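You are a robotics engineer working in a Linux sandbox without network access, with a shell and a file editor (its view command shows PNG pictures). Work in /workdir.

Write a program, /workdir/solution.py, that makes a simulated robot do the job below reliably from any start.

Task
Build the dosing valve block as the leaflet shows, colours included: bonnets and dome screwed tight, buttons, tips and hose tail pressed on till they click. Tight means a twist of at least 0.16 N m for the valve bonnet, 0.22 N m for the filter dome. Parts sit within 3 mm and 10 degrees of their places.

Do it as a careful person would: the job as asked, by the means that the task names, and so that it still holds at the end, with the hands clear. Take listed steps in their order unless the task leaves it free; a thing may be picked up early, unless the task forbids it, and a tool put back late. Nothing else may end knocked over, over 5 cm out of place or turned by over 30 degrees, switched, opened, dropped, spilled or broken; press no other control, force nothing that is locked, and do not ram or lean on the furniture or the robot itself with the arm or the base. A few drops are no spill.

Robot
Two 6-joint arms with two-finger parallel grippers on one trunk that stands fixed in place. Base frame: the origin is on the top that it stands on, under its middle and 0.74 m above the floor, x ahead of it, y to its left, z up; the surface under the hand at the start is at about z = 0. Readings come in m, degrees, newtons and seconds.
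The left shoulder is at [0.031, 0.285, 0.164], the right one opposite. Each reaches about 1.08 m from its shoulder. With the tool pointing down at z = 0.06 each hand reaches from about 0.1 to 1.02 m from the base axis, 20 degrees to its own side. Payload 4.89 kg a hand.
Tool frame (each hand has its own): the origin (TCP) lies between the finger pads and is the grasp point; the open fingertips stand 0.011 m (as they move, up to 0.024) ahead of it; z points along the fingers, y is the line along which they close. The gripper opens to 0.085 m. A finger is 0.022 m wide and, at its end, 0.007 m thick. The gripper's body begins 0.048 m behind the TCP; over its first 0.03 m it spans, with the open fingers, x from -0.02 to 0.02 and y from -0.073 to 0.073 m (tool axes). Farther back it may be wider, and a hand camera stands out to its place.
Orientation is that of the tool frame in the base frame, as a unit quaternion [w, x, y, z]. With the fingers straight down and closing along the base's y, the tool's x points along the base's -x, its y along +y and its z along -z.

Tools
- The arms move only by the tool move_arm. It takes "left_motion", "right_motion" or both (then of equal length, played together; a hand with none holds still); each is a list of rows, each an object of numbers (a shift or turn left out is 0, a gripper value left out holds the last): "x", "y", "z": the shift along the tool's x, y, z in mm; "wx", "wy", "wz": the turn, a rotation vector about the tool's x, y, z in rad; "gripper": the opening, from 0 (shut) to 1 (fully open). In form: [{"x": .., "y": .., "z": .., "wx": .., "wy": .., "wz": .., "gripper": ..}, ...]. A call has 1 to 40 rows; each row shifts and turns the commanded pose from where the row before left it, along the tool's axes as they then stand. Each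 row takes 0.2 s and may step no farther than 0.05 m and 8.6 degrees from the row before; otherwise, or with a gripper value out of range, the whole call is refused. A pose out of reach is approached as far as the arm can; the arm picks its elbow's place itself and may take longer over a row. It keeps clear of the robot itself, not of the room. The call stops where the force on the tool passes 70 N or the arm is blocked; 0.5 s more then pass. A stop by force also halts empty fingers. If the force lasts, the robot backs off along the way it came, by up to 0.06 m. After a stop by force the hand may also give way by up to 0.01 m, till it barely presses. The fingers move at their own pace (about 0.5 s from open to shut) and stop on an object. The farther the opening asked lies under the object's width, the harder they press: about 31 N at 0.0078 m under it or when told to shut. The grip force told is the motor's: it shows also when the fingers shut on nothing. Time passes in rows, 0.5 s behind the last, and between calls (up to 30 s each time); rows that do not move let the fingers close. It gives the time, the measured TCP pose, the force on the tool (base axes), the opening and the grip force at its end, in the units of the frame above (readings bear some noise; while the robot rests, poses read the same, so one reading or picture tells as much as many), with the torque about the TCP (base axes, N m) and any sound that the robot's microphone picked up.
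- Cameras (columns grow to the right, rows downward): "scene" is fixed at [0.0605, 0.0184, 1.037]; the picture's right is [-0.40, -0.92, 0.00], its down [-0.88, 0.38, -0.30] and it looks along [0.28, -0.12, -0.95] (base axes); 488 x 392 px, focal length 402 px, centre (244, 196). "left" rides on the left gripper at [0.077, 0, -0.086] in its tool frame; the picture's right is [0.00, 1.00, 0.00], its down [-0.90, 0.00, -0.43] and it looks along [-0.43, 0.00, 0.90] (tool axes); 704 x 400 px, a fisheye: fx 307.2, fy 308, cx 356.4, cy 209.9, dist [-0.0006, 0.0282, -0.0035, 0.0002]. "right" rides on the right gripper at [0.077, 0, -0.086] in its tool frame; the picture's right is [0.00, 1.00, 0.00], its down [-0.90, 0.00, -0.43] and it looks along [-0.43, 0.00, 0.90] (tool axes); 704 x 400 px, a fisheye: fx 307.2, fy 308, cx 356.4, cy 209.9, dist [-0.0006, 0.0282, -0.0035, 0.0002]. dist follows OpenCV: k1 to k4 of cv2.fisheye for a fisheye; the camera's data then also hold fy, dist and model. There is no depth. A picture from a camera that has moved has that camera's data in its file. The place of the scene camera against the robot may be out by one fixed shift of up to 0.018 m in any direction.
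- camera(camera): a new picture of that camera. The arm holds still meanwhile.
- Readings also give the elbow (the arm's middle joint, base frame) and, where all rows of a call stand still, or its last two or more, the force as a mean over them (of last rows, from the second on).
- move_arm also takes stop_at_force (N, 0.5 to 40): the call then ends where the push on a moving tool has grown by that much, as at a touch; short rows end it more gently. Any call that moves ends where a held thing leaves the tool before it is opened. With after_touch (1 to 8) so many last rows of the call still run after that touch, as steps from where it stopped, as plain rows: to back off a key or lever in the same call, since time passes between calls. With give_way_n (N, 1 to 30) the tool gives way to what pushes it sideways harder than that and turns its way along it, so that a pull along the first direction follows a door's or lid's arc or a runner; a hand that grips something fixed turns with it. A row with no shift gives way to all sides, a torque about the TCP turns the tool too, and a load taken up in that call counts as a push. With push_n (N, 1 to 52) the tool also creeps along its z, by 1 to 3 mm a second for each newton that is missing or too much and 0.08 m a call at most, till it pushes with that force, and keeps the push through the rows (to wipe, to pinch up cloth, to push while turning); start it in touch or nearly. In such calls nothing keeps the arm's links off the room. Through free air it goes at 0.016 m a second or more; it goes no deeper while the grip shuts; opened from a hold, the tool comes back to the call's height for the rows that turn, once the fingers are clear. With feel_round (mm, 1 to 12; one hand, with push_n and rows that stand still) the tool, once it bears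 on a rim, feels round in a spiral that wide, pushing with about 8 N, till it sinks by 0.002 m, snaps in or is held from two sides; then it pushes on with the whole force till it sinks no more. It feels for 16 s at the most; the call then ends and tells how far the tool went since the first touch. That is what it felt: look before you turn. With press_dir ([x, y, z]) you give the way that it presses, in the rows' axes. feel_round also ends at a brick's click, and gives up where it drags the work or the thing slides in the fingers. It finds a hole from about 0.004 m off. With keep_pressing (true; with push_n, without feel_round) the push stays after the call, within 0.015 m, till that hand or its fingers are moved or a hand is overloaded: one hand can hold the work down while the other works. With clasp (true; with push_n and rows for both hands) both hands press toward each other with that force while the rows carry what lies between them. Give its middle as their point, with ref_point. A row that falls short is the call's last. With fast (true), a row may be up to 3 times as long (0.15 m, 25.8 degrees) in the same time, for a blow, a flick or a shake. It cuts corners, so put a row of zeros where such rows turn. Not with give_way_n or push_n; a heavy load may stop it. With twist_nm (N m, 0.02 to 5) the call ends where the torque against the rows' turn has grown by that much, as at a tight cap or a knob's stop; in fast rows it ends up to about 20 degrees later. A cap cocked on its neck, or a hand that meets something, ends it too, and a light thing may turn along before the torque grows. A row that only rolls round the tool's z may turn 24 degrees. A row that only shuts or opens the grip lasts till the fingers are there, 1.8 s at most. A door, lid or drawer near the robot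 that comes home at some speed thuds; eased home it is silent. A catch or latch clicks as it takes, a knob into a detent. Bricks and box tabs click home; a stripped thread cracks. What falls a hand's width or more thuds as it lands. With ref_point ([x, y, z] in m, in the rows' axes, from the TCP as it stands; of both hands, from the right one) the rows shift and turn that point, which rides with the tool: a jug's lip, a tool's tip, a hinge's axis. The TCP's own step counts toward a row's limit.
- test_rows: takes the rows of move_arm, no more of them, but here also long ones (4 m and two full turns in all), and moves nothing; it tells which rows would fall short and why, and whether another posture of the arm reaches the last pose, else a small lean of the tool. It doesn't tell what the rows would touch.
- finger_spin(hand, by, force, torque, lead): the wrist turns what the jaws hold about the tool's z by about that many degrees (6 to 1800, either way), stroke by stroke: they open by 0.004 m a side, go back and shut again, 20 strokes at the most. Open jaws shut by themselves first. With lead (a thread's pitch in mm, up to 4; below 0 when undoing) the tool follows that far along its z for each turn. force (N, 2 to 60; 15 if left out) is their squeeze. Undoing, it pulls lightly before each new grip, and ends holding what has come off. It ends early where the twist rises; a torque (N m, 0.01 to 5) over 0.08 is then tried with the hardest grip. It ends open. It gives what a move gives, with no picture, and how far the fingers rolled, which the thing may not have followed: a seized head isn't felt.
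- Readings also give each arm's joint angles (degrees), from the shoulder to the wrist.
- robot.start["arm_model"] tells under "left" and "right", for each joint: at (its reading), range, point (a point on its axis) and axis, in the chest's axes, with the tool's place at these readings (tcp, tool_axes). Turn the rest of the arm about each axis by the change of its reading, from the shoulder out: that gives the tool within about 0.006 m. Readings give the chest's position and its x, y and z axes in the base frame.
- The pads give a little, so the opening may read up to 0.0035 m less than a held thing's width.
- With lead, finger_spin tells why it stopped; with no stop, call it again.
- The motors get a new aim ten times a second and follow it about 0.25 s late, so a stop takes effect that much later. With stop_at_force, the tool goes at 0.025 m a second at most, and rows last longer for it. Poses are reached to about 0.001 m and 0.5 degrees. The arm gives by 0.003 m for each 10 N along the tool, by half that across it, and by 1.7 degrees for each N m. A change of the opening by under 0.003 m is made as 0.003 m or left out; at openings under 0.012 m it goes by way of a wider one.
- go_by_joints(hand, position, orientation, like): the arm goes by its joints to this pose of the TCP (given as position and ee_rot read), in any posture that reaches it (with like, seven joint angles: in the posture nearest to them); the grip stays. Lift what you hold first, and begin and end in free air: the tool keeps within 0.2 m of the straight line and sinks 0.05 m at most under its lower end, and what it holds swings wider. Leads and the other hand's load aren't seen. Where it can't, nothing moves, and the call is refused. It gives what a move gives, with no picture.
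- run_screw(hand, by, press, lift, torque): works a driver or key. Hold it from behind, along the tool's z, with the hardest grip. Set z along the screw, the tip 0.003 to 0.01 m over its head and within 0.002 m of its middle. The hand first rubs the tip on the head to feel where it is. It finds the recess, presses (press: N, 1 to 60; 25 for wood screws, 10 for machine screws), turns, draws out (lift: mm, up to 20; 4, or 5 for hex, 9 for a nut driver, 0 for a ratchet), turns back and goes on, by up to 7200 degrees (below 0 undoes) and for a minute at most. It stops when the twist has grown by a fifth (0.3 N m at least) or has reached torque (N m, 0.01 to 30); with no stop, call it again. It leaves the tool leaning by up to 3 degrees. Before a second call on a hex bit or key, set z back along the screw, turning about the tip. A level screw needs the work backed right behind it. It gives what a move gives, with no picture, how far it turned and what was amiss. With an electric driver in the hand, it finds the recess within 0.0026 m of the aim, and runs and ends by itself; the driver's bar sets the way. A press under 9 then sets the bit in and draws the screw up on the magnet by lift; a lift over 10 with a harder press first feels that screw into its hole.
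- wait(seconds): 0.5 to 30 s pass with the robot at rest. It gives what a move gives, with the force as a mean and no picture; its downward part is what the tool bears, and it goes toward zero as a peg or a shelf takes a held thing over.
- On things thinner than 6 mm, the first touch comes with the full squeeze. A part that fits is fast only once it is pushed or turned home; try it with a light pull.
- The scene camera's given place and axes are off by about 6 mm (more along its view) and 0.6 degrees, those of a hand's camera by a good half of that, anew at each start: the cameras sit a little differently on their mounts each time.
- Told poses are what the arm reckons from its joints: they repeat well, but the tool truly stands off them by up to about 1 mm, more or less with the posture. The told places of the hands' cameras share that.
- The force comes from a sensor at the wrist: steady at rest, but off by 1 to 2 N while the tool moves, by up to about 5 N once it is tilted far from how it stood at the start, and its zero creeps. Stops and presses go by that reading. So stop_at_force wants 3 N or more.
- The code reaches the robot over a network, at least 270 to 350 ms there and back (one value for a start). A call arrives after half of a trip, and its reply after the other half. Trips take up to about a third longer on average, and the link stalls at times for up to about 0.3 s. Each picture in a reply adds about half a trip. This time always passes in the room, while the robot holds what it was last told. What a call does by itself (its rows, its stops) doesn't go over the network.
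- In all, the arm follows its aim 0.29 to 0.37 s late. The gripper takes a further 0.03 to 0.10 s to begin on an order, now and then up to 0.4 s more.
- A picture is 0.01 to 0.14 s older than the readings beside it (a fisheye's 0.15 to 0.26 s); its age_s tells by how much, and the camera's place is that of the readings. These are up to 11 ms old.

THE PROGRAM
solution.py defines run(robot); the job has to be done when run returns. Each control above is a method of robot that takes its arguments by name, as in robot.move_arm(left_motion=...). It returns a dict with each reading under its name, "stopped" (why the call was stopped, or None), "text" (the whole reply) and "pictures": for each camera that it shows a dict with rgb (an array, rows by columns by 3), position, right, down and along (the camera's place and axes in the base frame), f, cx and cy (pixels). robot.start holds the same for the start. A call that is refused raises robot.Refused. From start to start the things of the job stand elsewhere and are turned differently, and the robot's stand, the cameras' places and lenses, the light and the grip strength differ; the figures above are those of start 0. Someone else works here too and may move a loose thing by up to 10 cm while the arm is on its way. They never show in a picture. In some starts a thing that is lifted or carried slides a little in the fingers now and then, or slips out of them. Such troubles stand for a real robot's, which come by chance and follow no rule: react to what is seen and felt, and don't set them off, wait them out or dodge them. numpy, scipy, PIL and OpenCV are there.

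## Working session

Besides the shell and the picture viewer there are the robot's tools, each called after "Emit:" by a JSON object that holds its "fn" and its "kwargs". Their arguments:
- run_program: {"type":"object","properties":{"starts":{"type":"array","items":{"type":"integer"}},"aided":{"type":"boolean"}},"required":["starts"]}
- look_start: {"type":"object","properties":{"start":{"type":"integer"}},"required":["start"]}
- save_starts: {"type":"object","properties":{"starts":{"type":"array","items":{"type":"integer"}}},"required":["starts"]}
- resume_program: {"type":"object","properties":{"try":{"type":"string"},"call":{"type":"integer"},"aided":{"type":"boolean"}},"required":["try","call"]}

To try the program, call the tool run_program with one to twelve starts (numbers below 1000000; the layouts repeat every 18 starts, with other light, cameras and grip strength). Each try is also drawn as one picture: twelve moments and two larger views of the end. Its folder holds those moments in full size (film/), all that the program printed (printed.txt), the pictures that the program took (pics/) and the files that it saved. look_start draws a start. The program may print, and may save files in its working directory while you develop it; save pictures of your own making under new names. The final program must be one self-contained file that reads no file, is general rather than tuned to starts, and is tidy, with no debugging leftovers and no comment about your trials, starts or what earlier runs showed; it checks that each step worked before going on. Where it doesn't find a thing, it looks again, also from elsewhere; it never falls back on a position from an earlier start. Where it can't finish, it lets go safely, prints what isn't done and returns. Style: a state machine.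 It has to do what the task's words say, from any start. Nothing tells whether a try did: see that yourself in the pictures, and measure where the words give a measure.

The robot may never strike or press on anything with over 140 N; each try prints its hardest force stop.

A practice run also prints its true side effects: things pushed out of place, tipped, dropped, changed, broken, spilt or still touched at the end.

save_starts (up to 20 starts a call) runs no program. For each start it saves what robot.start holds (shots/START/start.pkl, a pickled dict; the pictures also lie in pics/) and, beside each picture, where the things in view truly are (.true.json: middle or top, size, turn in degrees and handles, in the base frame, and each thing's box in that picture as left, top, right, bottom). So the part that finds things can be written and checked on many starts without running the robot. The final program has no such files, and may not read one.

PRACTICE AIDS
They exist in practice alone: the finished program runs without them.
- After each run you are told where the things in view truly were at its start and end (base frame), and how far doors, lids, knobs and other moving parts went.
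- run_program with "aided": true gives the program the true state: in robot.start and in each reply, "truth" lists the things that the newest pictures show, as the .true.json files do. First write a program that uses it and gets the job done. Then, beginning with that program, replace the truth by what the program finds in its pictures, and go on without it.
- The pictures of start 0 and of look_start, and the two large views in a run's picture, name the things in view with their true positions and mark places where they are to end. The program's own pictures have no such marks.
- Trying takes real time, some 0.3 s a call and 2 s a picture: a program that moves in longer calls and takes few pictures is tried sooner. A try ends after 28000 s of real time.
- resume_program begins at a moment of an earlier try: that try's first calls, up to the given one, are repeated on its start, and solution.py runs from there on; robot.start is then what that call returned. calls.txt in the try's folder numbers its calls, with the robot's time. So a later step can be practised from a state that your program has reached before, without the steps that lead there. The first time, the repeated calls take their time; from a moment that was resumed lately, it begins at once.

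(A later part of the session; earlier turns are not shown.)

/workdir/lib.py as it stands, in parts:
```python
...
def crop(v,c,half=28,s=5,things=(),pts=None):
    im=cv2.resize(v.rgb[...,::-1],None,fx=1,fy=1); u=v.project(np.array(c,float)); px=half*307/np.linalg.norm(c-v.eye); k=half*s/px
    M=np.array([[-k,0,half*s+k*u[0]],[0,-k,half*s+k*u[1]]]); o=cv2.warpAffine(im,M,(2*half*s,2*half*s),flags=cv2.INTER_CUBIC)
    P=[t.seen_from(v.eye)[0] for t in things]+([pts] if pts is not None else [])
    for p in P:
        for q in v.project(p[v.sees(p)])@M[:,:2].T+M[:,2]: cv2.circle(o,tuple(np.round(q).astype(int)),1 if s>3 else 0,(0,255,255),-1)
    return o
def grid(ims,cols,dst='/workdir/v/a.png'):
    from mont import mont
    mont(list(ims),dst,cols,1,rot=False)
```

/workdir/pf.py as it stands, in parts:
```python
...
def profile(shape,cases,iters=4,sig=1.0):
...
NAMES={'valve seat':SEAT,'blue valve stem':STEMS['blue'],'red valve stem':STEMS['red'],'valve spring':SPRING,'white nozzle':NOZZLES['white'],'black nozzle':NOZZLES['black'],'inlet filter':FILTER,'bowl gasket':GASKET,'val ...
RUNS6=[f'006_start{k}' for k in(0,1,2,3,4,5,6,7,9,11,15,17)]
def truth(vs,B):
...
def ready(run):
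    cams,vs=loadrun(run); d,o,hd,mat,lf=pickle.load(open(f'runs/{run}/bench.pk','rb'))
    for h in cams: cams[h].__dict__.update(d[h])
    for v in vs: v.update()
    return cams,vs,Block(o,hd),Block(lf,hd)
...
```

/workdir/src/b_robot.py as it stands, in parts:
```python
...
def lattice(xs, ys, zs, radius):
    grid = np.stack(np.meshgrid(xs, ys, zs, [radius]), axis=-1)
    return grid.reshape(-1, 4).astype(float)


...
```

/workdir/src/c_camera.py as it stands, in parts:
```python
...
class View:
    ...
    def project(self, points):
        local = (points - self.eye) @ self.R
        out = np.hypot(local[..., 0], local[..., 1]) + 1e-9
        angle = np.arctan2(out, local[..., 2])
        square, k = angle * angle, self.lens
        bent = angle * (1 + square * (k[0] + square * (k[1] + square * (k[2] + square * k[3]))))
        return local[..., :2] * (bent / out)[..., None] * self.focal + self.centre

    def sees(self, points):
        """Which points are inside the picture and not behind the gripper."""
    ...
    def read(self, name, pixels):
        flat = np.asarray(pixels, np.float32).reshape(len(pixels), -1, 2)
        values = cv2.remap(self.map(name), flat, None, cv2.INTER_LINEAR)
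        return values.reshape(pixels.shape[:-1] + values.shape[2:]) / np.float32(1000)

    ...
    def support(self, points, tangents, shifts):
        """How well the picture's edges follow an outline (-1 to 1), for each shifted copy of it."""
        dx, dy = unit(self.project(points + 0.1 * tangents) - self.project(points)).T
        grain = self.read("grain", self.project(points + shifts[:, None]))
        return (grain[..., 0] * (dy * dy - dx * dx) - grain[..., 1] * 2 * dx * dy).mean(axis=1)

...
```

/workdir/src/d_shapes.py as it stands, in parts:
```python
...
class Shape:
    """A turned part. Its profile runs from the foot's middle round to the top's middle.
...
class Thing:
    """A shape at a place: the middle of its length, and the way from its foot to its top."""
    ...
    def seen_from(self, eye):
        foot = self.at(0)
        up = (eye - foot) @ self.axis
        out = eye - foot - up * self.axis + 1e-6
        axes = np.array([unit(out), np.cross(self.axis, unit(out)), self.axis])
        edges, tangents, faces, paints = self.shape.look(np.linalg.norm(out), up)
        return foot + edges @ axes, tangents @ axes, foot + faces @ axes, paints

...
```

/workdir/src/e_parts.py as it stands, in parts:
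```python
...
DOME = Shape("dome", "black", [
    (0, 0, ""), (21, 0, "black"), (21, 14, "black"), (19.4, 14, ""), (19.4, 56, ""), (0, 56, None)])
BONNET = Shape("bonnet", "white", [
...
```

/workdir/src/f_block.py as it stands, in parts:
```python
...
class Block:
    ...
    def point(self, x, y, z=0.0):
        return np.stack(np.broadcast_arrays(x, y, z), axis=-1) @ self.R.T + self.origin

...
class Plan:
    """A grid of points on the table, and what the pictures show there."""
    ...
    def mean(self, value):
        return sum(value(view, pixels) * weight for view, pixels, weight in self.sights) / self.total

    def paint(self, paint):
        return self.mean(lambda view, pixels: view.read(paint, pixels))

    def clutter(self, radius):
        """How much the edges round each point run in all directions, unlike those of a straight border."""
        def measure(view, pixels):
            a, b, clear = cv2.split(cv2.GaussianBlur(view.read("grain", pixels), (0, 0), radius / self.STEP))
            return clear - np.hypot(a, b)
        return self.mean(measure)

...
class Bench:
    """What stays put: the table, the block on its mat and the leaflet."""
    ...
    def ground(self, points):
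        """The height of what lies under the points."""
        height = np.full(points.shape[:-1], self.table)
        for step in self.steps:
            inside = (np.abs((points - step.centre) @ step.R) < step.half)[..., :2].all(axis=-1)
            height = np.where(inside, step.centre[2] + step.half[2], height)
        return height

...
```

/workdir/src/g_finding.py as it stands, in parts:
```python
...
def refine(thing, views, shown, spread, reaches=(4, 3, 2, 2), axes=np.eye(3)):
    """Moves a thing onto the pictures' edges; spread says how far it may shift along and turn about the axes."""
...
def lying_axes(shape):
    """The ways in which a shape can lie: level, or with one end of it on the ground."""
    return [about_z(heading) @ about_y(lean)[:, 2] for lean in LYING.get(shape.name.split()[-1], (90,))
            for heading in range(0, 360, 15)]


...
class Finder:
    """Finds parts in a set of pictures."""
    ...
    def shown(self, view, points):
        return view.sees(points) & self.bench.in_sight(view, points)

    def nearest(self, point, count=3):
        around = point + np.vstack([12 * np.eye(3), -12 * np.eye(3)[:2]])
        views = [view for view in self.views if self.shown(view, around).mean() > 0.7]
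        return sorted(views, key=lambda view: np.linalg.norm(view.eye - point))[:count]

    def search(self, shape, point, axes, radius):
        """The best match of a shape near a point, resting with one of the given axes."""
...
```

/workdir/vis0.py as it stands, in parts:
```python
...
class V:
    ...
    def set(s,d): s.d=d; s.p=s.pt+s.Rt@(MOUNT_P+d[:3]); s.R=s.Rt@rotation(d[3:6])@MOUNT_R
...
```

View /workdir/v/a.png

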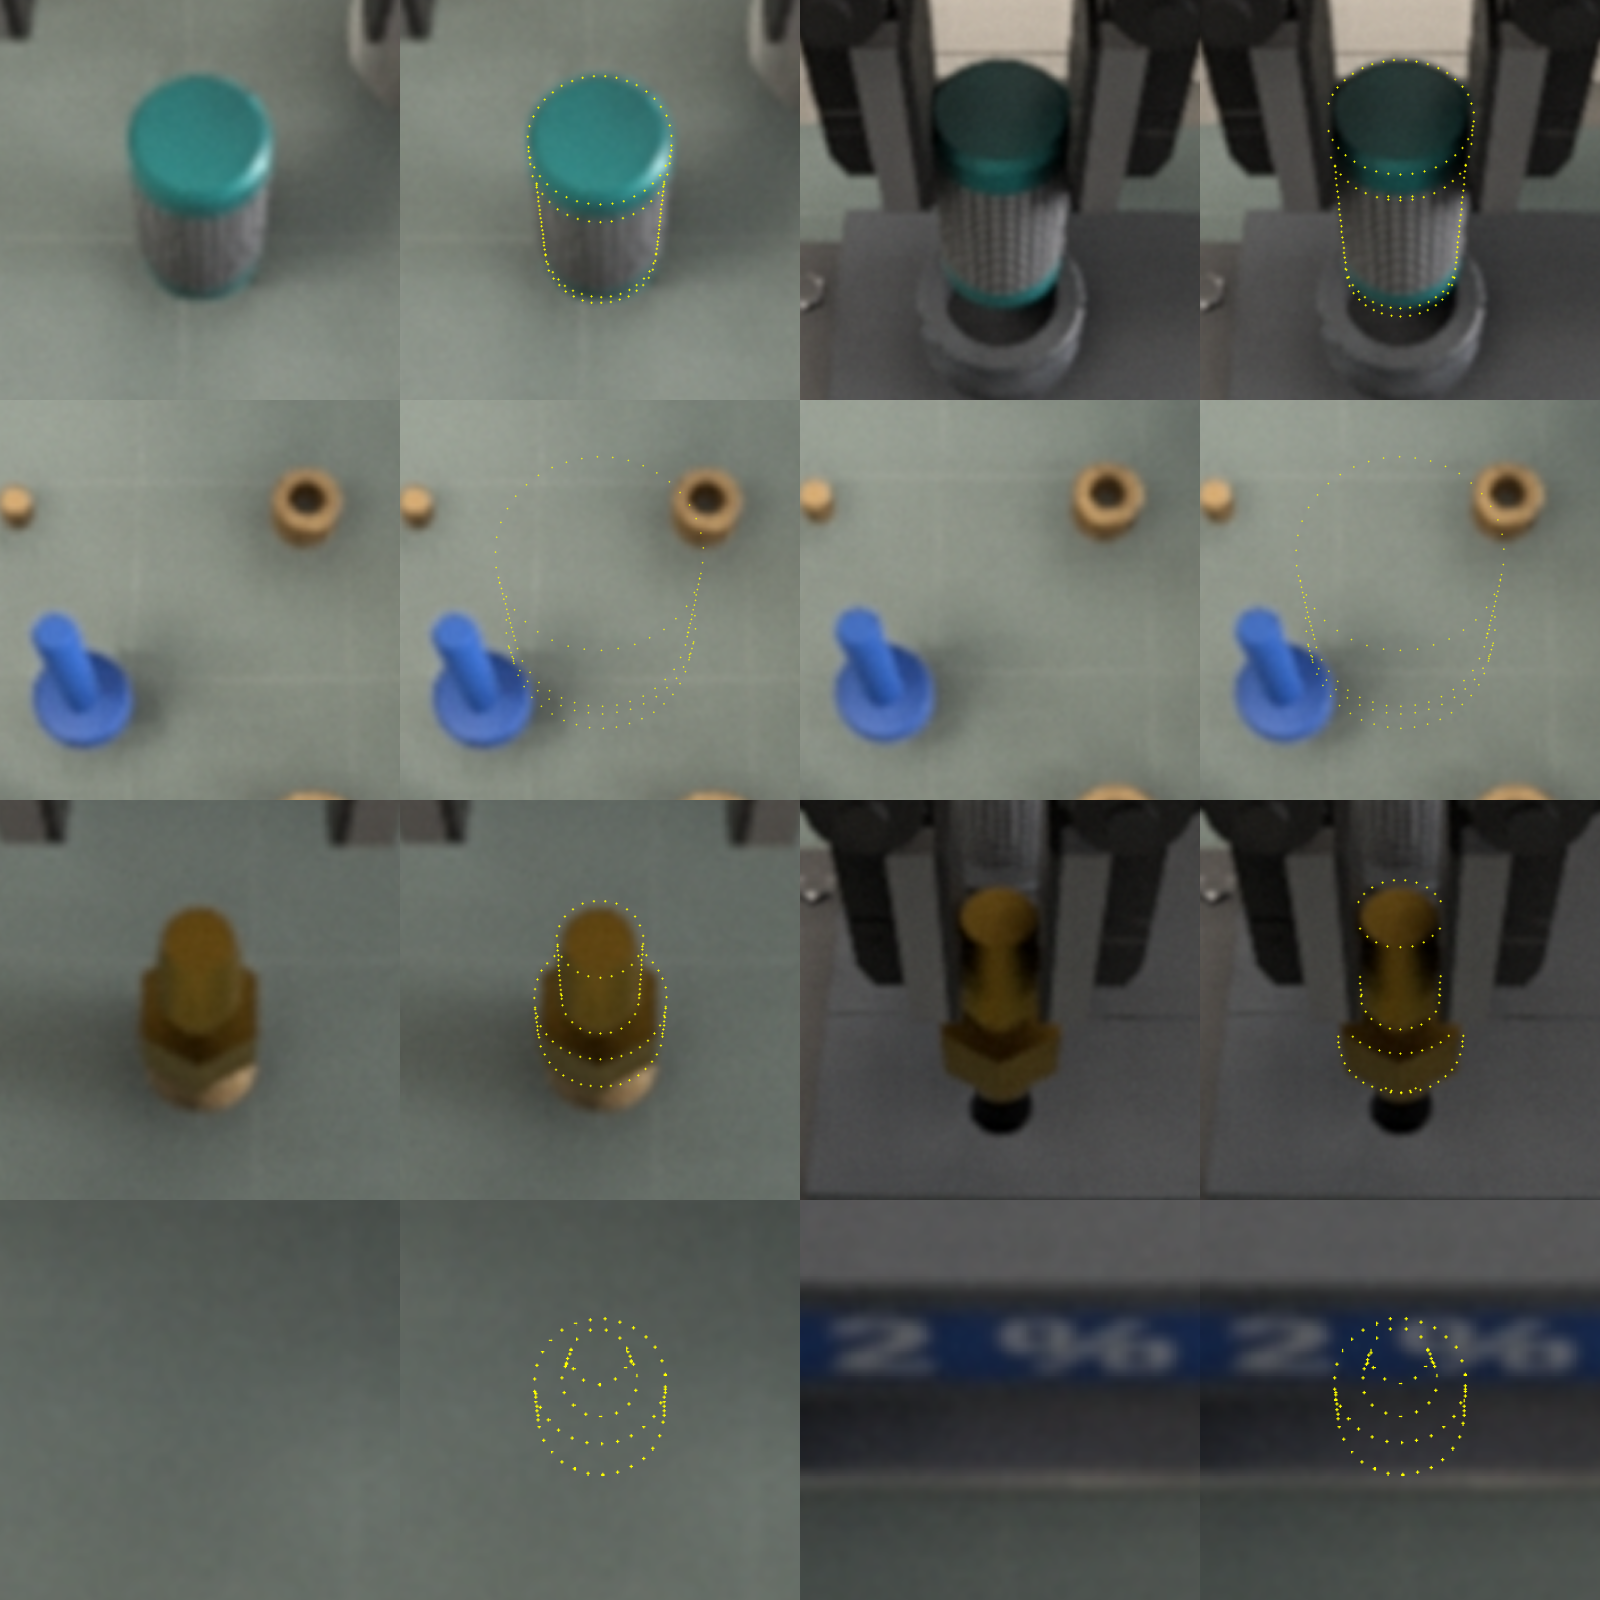

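```bash
cd /workdir && python - <<'E'
s=open('src/e_parts.py').read()
s=s.replace('''(0, 0, ""), (21, 0, "black"), (21, 14, "black"), (19.4, 14, ""), (19.4, 56, ""), (0, 56, None)])''','''(0, 0, ""), (21, 0, "black"), (21, 10, ""), (19.4, 12, ""), (19.4, 56, ""), (0, 56, None)])''')
open('src/e_parts.py','w').write(s)
E
cat > t12.py <<'E'
from pf import *
import collections
want=sys.argv[1].split(',')
cases=collections.defaultdict(list); keep=[]
for run in RUNS6:
    cams,vs,b,lf=ready(run); TT=truth(vs,b.origin.round()); be=Bench(b,lf)
    for t in TT:
        key=t.shape.name.split()[-1]
        if key not in want: continue
        if t.tilt<3:
            V=sorted([v for v in vs if v.tag.split()[0] in('survey','cal','close') and Finder(be,[]).shown(v,t.centre+np.vstack([12*np.eye(3),-12*np.eye(3)[:2]])).all()],key=lambda v:np.linalg.norm(v.eye-t.centre))[:3]
            if t.shape.name=='black nozzle' or t.shape.name=='red stem': continue
            cases[key].append((t,V,[1,1,.05,.01,.01,.01],{'tail':11,'tip':11,'nozzle':14}.get(key,-1)))
        else:
            V=[v for v in vs if v.tag.startswith('close') and NAMES[v.tag[6:]] is t.shape and v.sees(t.centre[None])[0] and np.linalg.norm(v.eye-t.centre)<220]
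            if len(V)<2: continue
            f=Finder(be,V).search(t.shape,t.centre,lying_axes(t.shape),10)
            print(run,t.shape.name,t.tilt,f and (f.centre-t.centre,round(f.lean),round(f.score,2)))
            if f and f.score>.35: cases[key].append((f,V,[2,2,1,4,4,4],-1))
    for v in vs: v.maps={}
for k in want:
    if cases[k]: profile(cases[k][0][0].shape,cases[k],iters=5,sig=1.5)
E
(python t12.py tip,tail,dome,filter,seat > v/o1.txt 2>&1 &); python t12.py nozzle,bonnet,button,stem,gasket,spring; sleep 5; cat v/o1.txt
```

```text
006_start0 bonnet 90 (array([ 0.43,  0.55, -0.91]), 91, 0.91)
006_start3 bonnet 90 (array([-0.26,  0.3 , -0.78]), 91, 0.95)
006_start6 bonnet 90 (array([ 0.48,  0.09, -1.39]), 90, 0.93)
006_start9 bonnet 90 (array([ 0.56, -0.14, -1.25]), 91, 0.94)
006_start11 bonnet 90 (array([ 0.63, -0.66, -1.04]), 91, 0.91)
006_start15 bonnet 90 (array([ 0.09, -0.02, -0.63]), 91, 0.91)
white nozzle n 3162 med 0.36 (0.0,0.0) (5.8,0.0) (7.0,2.0) (7.0,17.0) (10.9,16.8) (10.9,35.0) (3.5,35.0) (4.0,25.0) (0.0,25.0)
bonnet n 5166 med 0.42 (0.0,40.0) (16.0,40.0) (15.9,-0.0) (19.7,0.0) (18.8,52.0) (3.9,52.0) (4.7,44.0) (0.0,44.0)
blue button n 3940 med 0.23 (0.0,8.0) (4.5,8.0) (4.5,0.0) (12.7,-0.0) (12.9,11.1) (9.6,14.6) (0.0,15.0)
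blue stem n 4915 med 0.34 (0.0,-0.0) (2.8,0.0) (3.2,1.5) (3.7,16.9) (7.0,24.0) (9.6,23.6) (9.8,28.9) (3.6,29.5) (3.8,70.1) (2.7,72.0) (-0.0,72.0)
gasket n 3909 med 0.31 (16.2,2.5) (16.8,-0.0) (21.1,0.0) (21.3,5.0) (15.9,5.0) (16.3,2.5)
spring n 4376 med 0.59 (-0.0,0.0) (7.0,0.0) (6.3,20.0) (0.0,20.0)
006_start0 purple tip 90 (array([ 0.36,  0.15, -1.59]), 87, 0.51)
006_start1 purple tip 90 (array([ 0.27, -0.07, -2.95]), 89, 0.45)
006_start2 purple tip 90 (array([ 0.17, -0.03, -2.23]), 87, 0.52)
006_start3 purple tip 90 (array([-0.36, -0.48, -1.74]), 90, 0.42)
006_start4 purple tip 90 (array([ 0.38, -0.17, -1.43]), 91, 0.47)
006_start5 purple tip 90 (array([-0.4 , -0.08, -0.9 ]), 89, 0.5)
006_start6 seat 37 (array([-5.32, -0.33, -0.14]), 90, 0.44)
006_start6 purple tip 90 (array([ 0.02, -0.03, -1.23]), 89, 0.46)
006_start9 purple tip 90 (array([ 0.29, -0.36, -0.05]), 91, 0.49)
006_start11 filter 90 (array([ 1.85, -0.35, -0.19]), 95, 0.45)
006_start11 purple tip 70 (array([ 1.  ,  0.22, -1.03]), 73, 0.38)
006_start15 purple tip 90 (array([ 0.01, -0.08, -1.74]), 88, 0.48)
006_start17 purple tip 90 (array([ 0.43, -0.  , -0.87]), 90, 0.51)
yellow tip n 3796 med 0.26 (-0.0,-0.0) (2.4,0.0) (3.4,1.6) (3.5,10.3) (6.7,10.0) (6.8,20.9) (4.0,22.3) (3.0,30.0) (0.0,30.0)
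hose tail n 3598 med 0.45 (0.0,0.0) (4.5,0.0) (5.5,2.0) (5.5,10.0) (7.9,10.3) (9.7,20.5) (6.0,22.8) (5.1,42.0) (0.0,42.0)
dome n 3926 med 0.46 (0.0,-0.0) (20.4,0.0) (21.7,5.8) (19.2,12.0) (19.2,56.0) (0.0,56.0)
filter n 5300 med 0.40 (-0.0,-0.0) (8.5,0.0) (10.0,2.0) (10.1,36.7) (10.0,36.6) (10.0,42.0) (0.0,42.0)
seat n 6518 med 0.31 (0.0,6.5) (4.4,6.5) (4.3,-0.0) (10.2,0.0) (10.9,1.5) (10.9,14.0) (4.1,14.0) (4.4,7.5) (0.0,7.5)
```

```bash
cd /workdir && cat > t13.py <<'E'
from pf import *
ims=[]
for k,name in [a.split(':') for a in sys.argv[1:]]:
    cams,vs,b,lf=ready(f'006_start{k}'); TT=truth(vs,b.origin.round()); be=Bench(b,lf)
    for t in TT:
        if t.tilt<10 or t.shape.name.split()[-1]!=name: continue
        V=[v for v in vs if v.tag.startswith('close') and NAMES[v.tag[6:]] is t.shape and v.sees(t.centre[None])[0] and np.linalg.norm(v.eye-t.centre)<220]
        F=Finder(be,V); f=F.search(t.shape,t.centre,lying_axes(t.shape),20); h=int(t.shape.height*.72)+4
        print(k,name,f.centre,f.axis,f.score,t.centre,t.tilt)
        for v in V[:3]:
            e,tn,fa,pa=f.seen_from(v.eye); print('  ',v.support(e,tn,np.zeros((1,3))),{p:v.read(p,v.project(fa[pa==p])).mean().round(2) for p in set(pa)})
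            for o in([],[f]): ims.append(cv2.resize(crop(v,f.centre,h,8,o),(280,280),interpolation=cv2.INTER_AREA))
        while len(ims)%6: ims.append(ims[0]*0)
grid(ims,6)
E
python t13.py 0:tip 2:tip 11:tip 11:filter 3:bonnet
```

```text
0 tip [ 291.36 -230.84   14.4 ] [0.26 0.96 0.05] 0.505771284767692 [ 291. -231.   16.] 90
   [0.54] {np.str_('purple'): np.float32(0.92)}
   [0.56] {np.str_('purple'): np.float32(0.92)}
2 tip [ 334.17 -341.02   13.75] [-0.04  1.    0.05] 0.522728145134234 [ 334. -341.   16.] 90
   [0.56] {np.str_('purple'): np.float32(0.93)}
   [0.59] {np.str_('purple'): np.float32(0.9)}
11 tip [ 185.99 -219.74    6.83] [ 0.74 -0.61  0.3 ] 0.3781160424735502 [ 185. -220.    8.] 70
   [0.42] {np.str_('purple'): np.float32(0.91)}
   [0.42] {np.str_('purple'): np.float32(0.89)}
11 filter [ 174.84 -166.32    9.83] [-1.    0.   -0.08] 0.45120204681377524 [ 173. -166.   10.] 90
   [0.47] {np.str_('grey'): np.float32(0.91), np.str_('teal'): np.float32(0.91)}
   [0.52] {np.str_('grey'): np.float32(0.92), np.str_('teal'): np.float32(0.91)}
   [0.5] {np.str_('grey'): np.float32(0.92), np.str_('teal'): np.float32(0.88)}
3 bonnet [397.74 166.3   28.23] [ 0.35 -0.94 -0.02] 0.9494408452032327 [398. 166.  29.] 90
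   [0.95] {np.str_('white'): np.float32(1.0)}
   [0.94] {np.str_('white'): np.float32(1.0)}
   [0.96] {np.str_('white'): np.float32(1.0)}
```

View /workdir/v/a.png

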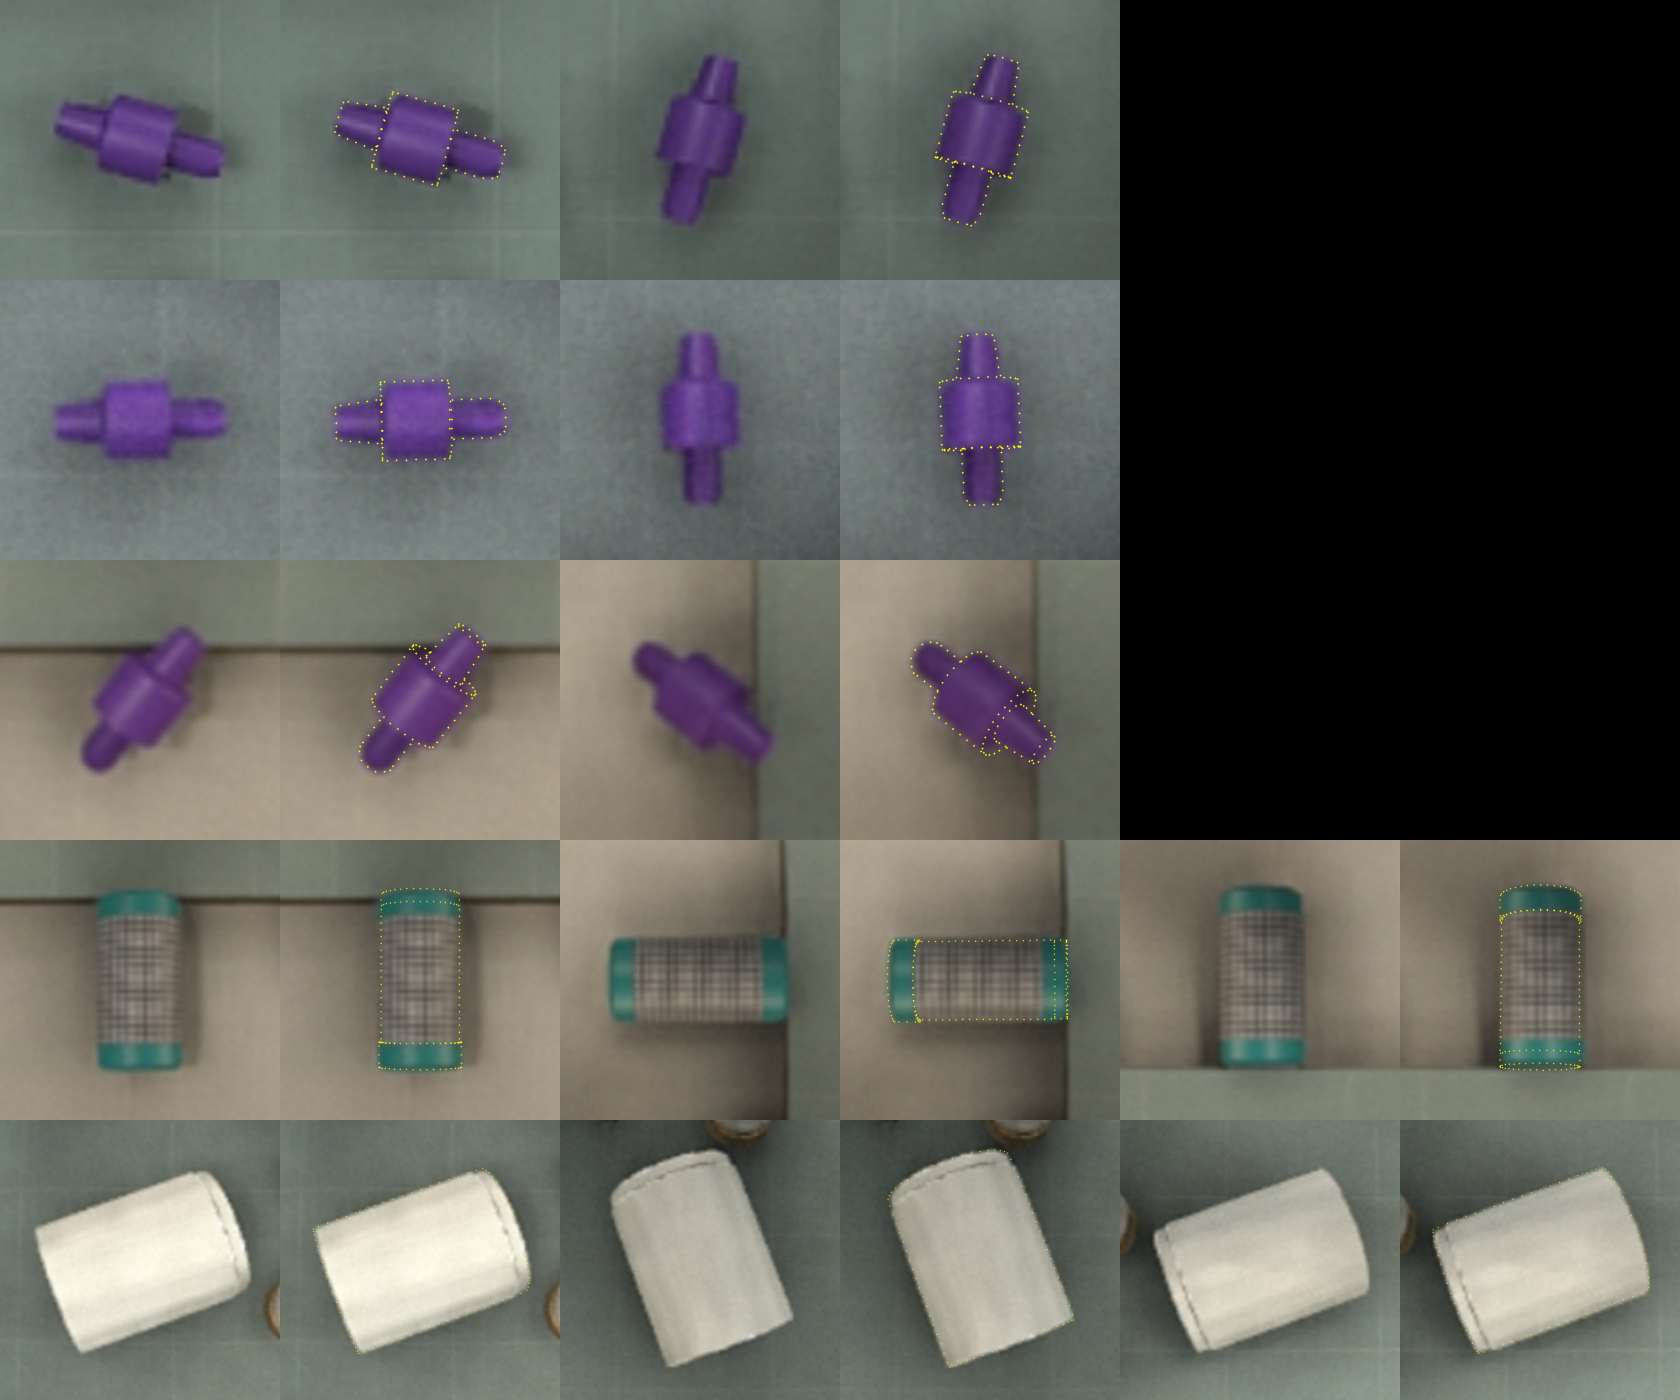

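```bash
cd /workdir && cat > src/e_parts.py <<'E'


def stem(paint):
    return Shape("stem", paint, [
        (0, 0, paint), (2.8, 0, paint), (3.9, 1.6, paint), (3.9, 17, paint), (7, 24, paint), (9.8, 24, paint),
        (9.8, 29, paint), (3.9, 29, paint), (3.9, 70.3, paint), (2.8, 72, paint), (0, 72, None)])


def button(paint):
    return Shape("button", paint, [
        (0, 8, None), (4.5, 8, ""), (4.5, 0, paint), (12.9, 0, paint), (12.9, 11, paint), (9.6, 14.6, paint),
        (0, 15, None)])


def nozzle(paint):
    return Shape("nozzle", paint, [
        (0, 0, paint), (5.8, 0, paint), (7, 2, paint), (7, 17, paint), (10.9, 17, paint), (10.9, 35, paint),
        (3.7, 35, "dark"), (3.7, 25, None), (0, 25, None)])


def tip(paint):
    return Shape("tip", paint, [
        (0, 0, paint), (2.4, 0, paint), (3.3, 1.6, paint), (3.3, 10.2, paint), (6.7, 10.2, paint),
        (6.7, 21.8, paint), (3.6, 21.8, paint), (2.7, 30, paint), (0, 30, None)])


GASKET = Shape("gasket", "orange", [
    (16.2, 2.5, "orange"), (16.2, 0, "orange"), (21.3, 0, "orange"), (21.3, 5, "orange"),
    (16.2, 5, "orange"), (16.2, 2.5, None)])
SEAT = Shape("seat", "green", [
    (0, 6.5, None), (4.2, 6.5, ""), (4.2, 0, "green"), (10, 0, "green"), (10.9, 1.5, "green"), (10.9, 14, "green"),
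    (4.2, 14, ""), (4.2, 7.5, None), (0, 7.5, None)])
FILTER = Shape("filter", "teal", [
    (0, 0, "teal"), (8.7, 0, "teal"), (10, 1.5, "teal"), (10, 6, "grey"), (10, 36, "teal"), (10, 41, "teal"),
    (9.3, 42, "teal"), (0, 42, None)])
SPRING = Shape("spring", "steel", [(0, 0, "steel"), (7.1, 0, "steel"), (7.1, 20, "steel"), (0, 20, None)])
DOME = Shape("dome", "black", [
    (0, 0, ""), (21, 0, "black"), (21, 8, ""), (19.3, 11, ""), (19.3, 56, ""), (0, 56, None)])
BONNET = Shape("bonnet", "white", [
    (0, 40, None), (16, 40, ""), (16, 0, "white"), (19.7, 0, "white"), (19.7, 48.5, ""), (18.7, 52, "white"),
    (4.2, 52, "dark"), (4.2, 44, None), (0, 44, None)])
TAIL = Shape("hose tail", "brass", [
    (0, 0, "brass"), (4.5, 0, "brass"), (5.5, 2, "brass"), (5.5, 11, "brass"), (9.7, 11, "brass"),
    (9.7, 21, "brass"), (5.8, 21, "brass"), (5.8, 40, "brass"), (5.1, 42, "brass"), (0, 42, None)])
STEMS = {paint: stem(paint) for paint in ("blue", "red")}
BUTTONS = {paint: button(paint) for paint in ("blue", "red")}
NOZZLES = {paint: nozzle(paint) for paint in ("white", "black")}
TIPS = {paint: tip(paint) for paint in ("yellow", "purple")}
SHAPES = [GASKET, SEAT, FILTER, SPRING, DOME, BONNET, TAIL,
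          *STEMS.values(), *BUTTONS.values(), *NOZZLES.values(), *TIPS.values()]
E
cat > t14.py <<'E'
from pf import *
ims=[]
for k in sys.argv[1:]:
    cams,vs,b,lf=ready(f'006_start{k}'); S=[v for v in vs if v.tag=='survey']; be=Bench(b,lf)
    p=Plan(S,lambda q:be.ground(q)+11,be.in_sight); p2=Plan(S,lambda q:be.ground(q)+28,be.in_sight)
    g=lambda a:np.uint8(np.clip(a*255,0,255))
    ims.append(np.dstack([g(p.paint('brass')),g(p.paint('wood')),g(p.paint('orange'))]))
    ims.append(np.dstack([g(p.clutter(5)*2.5)]*2+[g(p.paint('steel'))]))
    ims.append(np.dstack([g(p2.clutter(14)*5),g(p2.paint('white')*.4),g(p2.paint('black'))]))
    for v in vs: v.maps={}
grid([cv2.resize(i[::-1,::-1],None,fx=1.4,fy=1.4) for i in ims],3)
E
python t14.py 0 4 5 11
```

```text
(no output)
```

View /workdir/v/a.png

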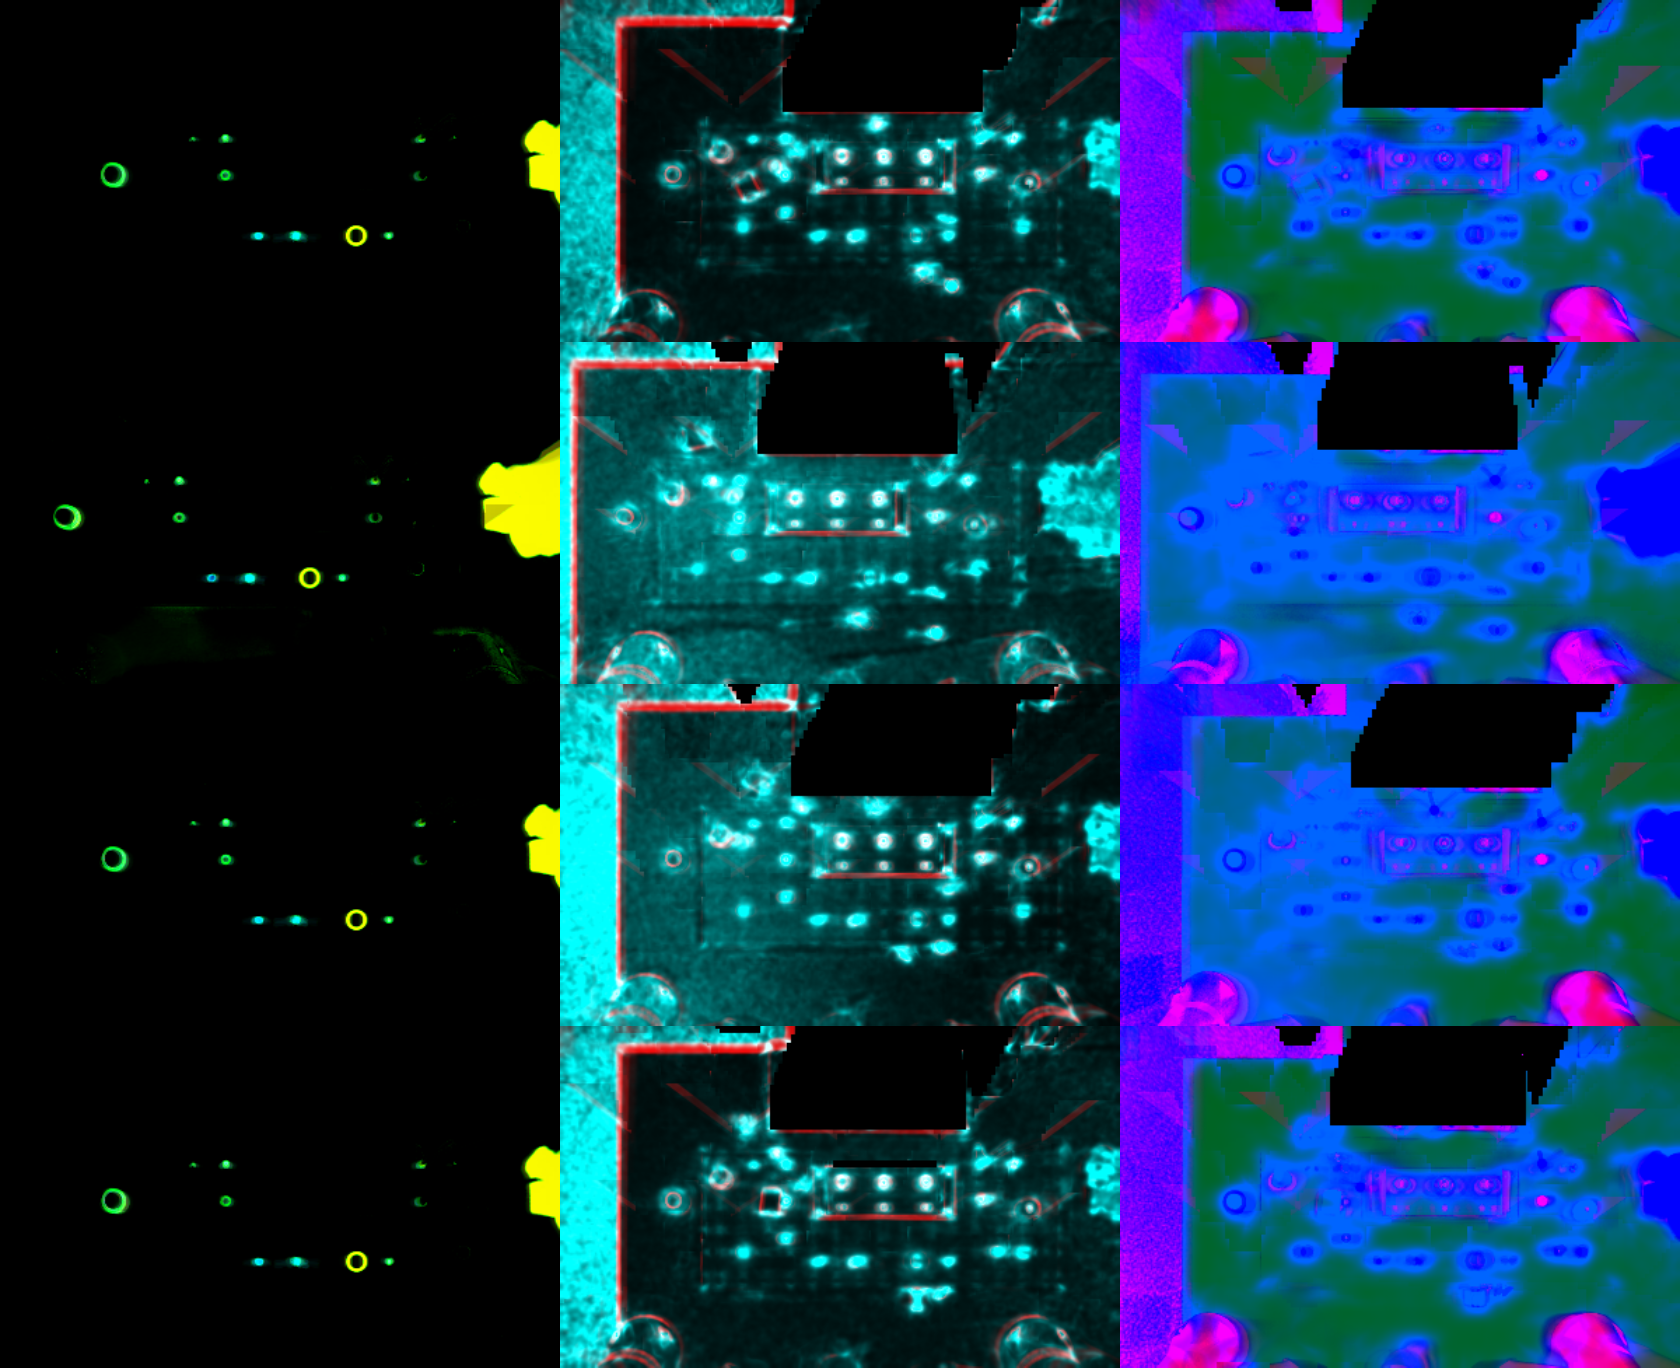

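```bash
cd /workdir && cat > t15.py <<'E'
from pf import *
st='steel'
def stack(n,r=7.0,ri=None,top=True):
    rows=[(0,0,st)]
    zs=np.linspace(0,20,n+1)
    rows+=[(r,z,st if i%2==0 else '') for i,z in enumerate(zs[:-1])]
    rows+=[(r,20,st)]+([(ri,20,''),(ri,19,None),(0,19,None)] if ri else [(0,20,None)])
    return Shape('spring',st,rows)
def zig(n,r=7.1,ri=5.3):
    zs=np.linspace(0.5,19.5,2*n+1); rows=[(0,0.5,None),(ri,0.5,st)]+[(r if i%2==0 else ri+.3,z,st) for i,z in enumerate(zs)]+[(ri,20,st),(ri,18,None),(0,18,None)]
    return Shape('spring',st,rows)
VAR={'plain':SPRING,'stack4':stack(4),'stack4i':stack(4,ri=5.2),'stack14':stack(14,ri=5.2),'zig3':zig(3),'zig5':zig(5)}
R={k:[] for k in VAR}
for run in RUNS6:
    cams,vs,b,lf=ready(run); TT=truth(vs,b.origin.round()); be=Bench(b,lf); F=Finder(be,[v for v in vs if v.tag=='survey'])
    oth=[b.point(40,230,-23),b.point(40,280,-23),b.point(-40,230,-23),b.point(-170,-135,-23),b.point(-70,140,-23),b.point(30,-140,-23)]
    for k,sh in VAR.items():
        row=[]
        for t in TT:
            if t.shape is SPRING:
                f=F.search(sh,t.centre+[4,3,0],[UP],14); R[k].append((1,f.score,np.linalg.norm((f.centre-t.centre)[:2])) if f else (1,0,99))
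        for p in oth:
            if min(np.linalg.norm(p-t.centre) for t in TT if t.shape is SPRING)<30: continue
            f=F.search(sh,p,[UP],14); R[k].append((0,f.score if f else 0,0))
    for v in vs: v.maps={}
for k,r in R.items():
    r=np.array(r); T=r[r[:,0]==1]; N=r[r[:,0]==0]
    print(k,'true',np.sort(T[:,1])[[0,1,2,3,6,12,-1]],'err',np.sort(T[:,2])[[12,18,-3,-2,-1]],'false',np.sort(N[:,1])[-5:])
E
python t15.py
```

```text
plain true [0.19 0.19 0.21 0.25 0.28 0.33 0.43] err [0.81 1.11 1.78 1.95 2.59] false [0.   0.   0.   0.21 0.29]
stack4 true [0.   0.17 0.17 0.17 0.19 0.24 0.4 ] err [ 0.68  1.68  1.83  2.38 99.  ] false [0.   0.   0.   0.22 0.24]
stack4i true [0.   0.   0.14 0.17 0.18 0.22 0.33] err [ 0.75  1.45  3.18 99.   99.  ] false [0.   0.   0.   0.15 0.22]
stack14 true [0.   0.   0.   0.   0.   0.17 0.47] err [ 1.27 99.   99.   99.   99.  ] false [0.   0.   0.06 0.28 0.31]
zig3 true [0.   0.   0.   0.16 0.19 0.23 0.41] err [ 0.8   1.25 99.   99.   99.  ] false [0.   0.   0.   0.   0.25]
zig5 true [0.   0.   0.   0.   0.15 0.17 0.36] err [ 1.01  2.43 99.   99.   99.  ] false [0.   0.   0.   0.   0.24]
```

```bash
cd /workdir && cat > t16.py <<'E'
from pf import *
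def rate2(thing,views,shifts,shown,a,b_,col):
    tot=0;w=1e-6
    for v in views:
        e,tn,fa,pa=thing.seen_from(v.eye); c=thing.centre
        ins=np.vstack([c+a*(e-c),fa]); out=c+b_*(e-c)
        ins=ins[shown(v,ins)]; out=out[shown(v,out)]
        if len(ins)<8 or len(out)<8: continue
        pi=v.project(ins+shifts[:,None]); po=v.project(out+shifts[:,None])
        s=v.read('grain',pi)[...,2].mean(1)-v.read('grain',po)[...,2].mean(1)
        if col: s=s*v.read('steel',pi).mean(1)
        tot=tot+s; w+=1
    return tot/w+np.zeros(len(shifts))
VAR={(a,b_,c):[] for a,b_ in((.85,1.4),(1,1.4),(.9,1.3),(.9,1.6)) for c in(0,1)}
sh=lattice(*[np.arange(-6,6.1,.5)]*2,[0],0)[:,:3]; sh2=lattice(*[np.arange(-14,14.1,2)]*2,[0],0)[:,:3]
for run in RUNS6:
    cams,vs,b,lf=ready(run); TT=truth(vs,b.origin.round()); be=Bench(b,lf); F=Finder(be,[v for v in vs if v.tag=='survey'])
    oth=[b.point(40,230,-24),b.point(40,280,-24),b.point(-40,230,-24),b.point(-170,-135,-24),b.point(-70,140,-24),b.point(30,-140,-24)]
    for k in VAR:
        for t in TT:
            if t.shape is SPRING:
                s=rate2(t,F.nearest(t.centre),sh,F.shown,*k); VAR[k].append((1,s.max(),np.linalg.norm(sh[s.argmax()])))
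                for v in vs:
                    if v.tag!='survey' and np.linalg.norm(v.eye-t.centre)<190 and F.shown(v,t.centre+np.vstack([15*np.eye(3),-15*np.eye(3)[:2]])).all():
                        s=rate2(t,[v],sh,F.shown,*k); VAR[k].append((2,s.max(),np.linalg.norm(sh[s.argmax()])))
                        if k==(.85,1.4,0):
                            f=refine(t,[v],F.shown,[3,3,.1,.01,.01,.01]); print(run,v.n,round(np.linalg.norm(v.eye-t.centre)),sh[s.argmax()][:2],(f.centre-t.centre)[:2],'%.2f %.2f'%(s.max(),f.score))
        for p in oth:
            if min(np.linalg.norm(p-t.centre) for t in TT if t.shape is SPRING)<30: continue
            VAR[k].append((0,rate2(Thing(SPRING,p,UP),F.nearest(p),sh2,F.shown,*k).max(),0))
    for v in vs: v.maps={}
for k,r in VAR.items():
    r=np.array(r); T=r[r[:,0]==1]; N=r[r[:,0]==0]; C=r[r[:,0]==2]
    print(k,'true',np.sort(T[:,1])[[0,1,2,3,6,12,-1]],'err',np.sort(T[:,2])[[12,18,-3,-2,-1]],'false',np.sort(N[:,1])[-5:],'close',np.sort(C[:,2])[[len(C)//2,-3,-2,-1]])
E
python t16.py
```

```text
006_start17 34 184 [-2.   1.5] [ 0.32 -0.64] 0.46 0.28Traceback (most recent call last):
  File "/workdir/t16.py", line 34, in <module>
    print(k,'true',np.sort(T[:,1])[[0,1,2,3,6,12,-1]],'err',np.sort(T[:,2])[[12,18,-3,-2,-1]],'false',np.sort(N[:,1])[-5:],'close',np.sort(C[:,2])[[len(C)//2,-3,-2,-1]])
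                                                                                                                                   ~~~~~~~~~~~~~~~^^^^^^^^^^^^^^^^^^^^^^
IndexError: index -3 is out of bounds for axis 0 with size 1
```

```bash
cd /workdir && sed -i "s/,'close',np.sort(C\[:,2\])\[\[len(C)\/\/2,-3,-2,-1\]\])/)/" t16.py && python t16.py
```

```text
006_start17 34 184 [-2.   1.5] [ 0.32 -0.64] 0.46 0.28
(0.85, 1.4, 0) true [0.27 0.29 0.32 0.32 0.34 0.39 0.45] err [0.71 1.12 2.12 2.24 2.5 ] false [0.35 0.35 0.36 0.36 0.36]
(0.85, 1.4, 1) true [0.11 0.14 0.18 0.19 0.21 0.24 0.39] err [0.71 1.   1.8  1.8  2.24] false [0.12 0.12 0.12 0.17 0.18]
(1, 1.4, 0) true [0.25 0.29 0.3  0.32 0.34 0.36 0.43] err [0.71 1.12 1.8  1.8  2.24] false [0.31 0.31 0.32 0.33 0.33]
(1, 1.4, 1) true [0.08 0.11 0.15 0.15 0.18 0.2  0.34] err [0.71 1.12 1.58 1.8  2.24] false [0.11 0.12 0.12 0.13 0.13]
(0.9, 1.3, 0) true [0.23 0.23 0.26 0.28 0.29 0.32 0.39] err [1.12 1.5  1.58 1.8  2.12] false [0.3  0.31 0.31 0.32 0.32]
(0.9, 1.3, 1) true [0.08 0.11 0.14 0.16 0.16 0.19 0.32] err [0.71 1.12 1.41 1.58 1.8 ] false [0.09 0.09 0.12 0.14 0.15]
(0.9, 1.6, 0) true [0.32 0.38 0.38 0.38 0.4  0.44 0.5 ] err [1.58 2.06 2.55 2.69 4.27] false [0.43 0.43 0.46 0.46 0.46]
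(0.9, 1.6, 1) true [0.12 0.15 0.19 0.2  0.23 0.27 0.43] err [1.12 1.58 2.24 2.24 2.92] false [0.15 0.15 0.16 0.16 0.18]
```

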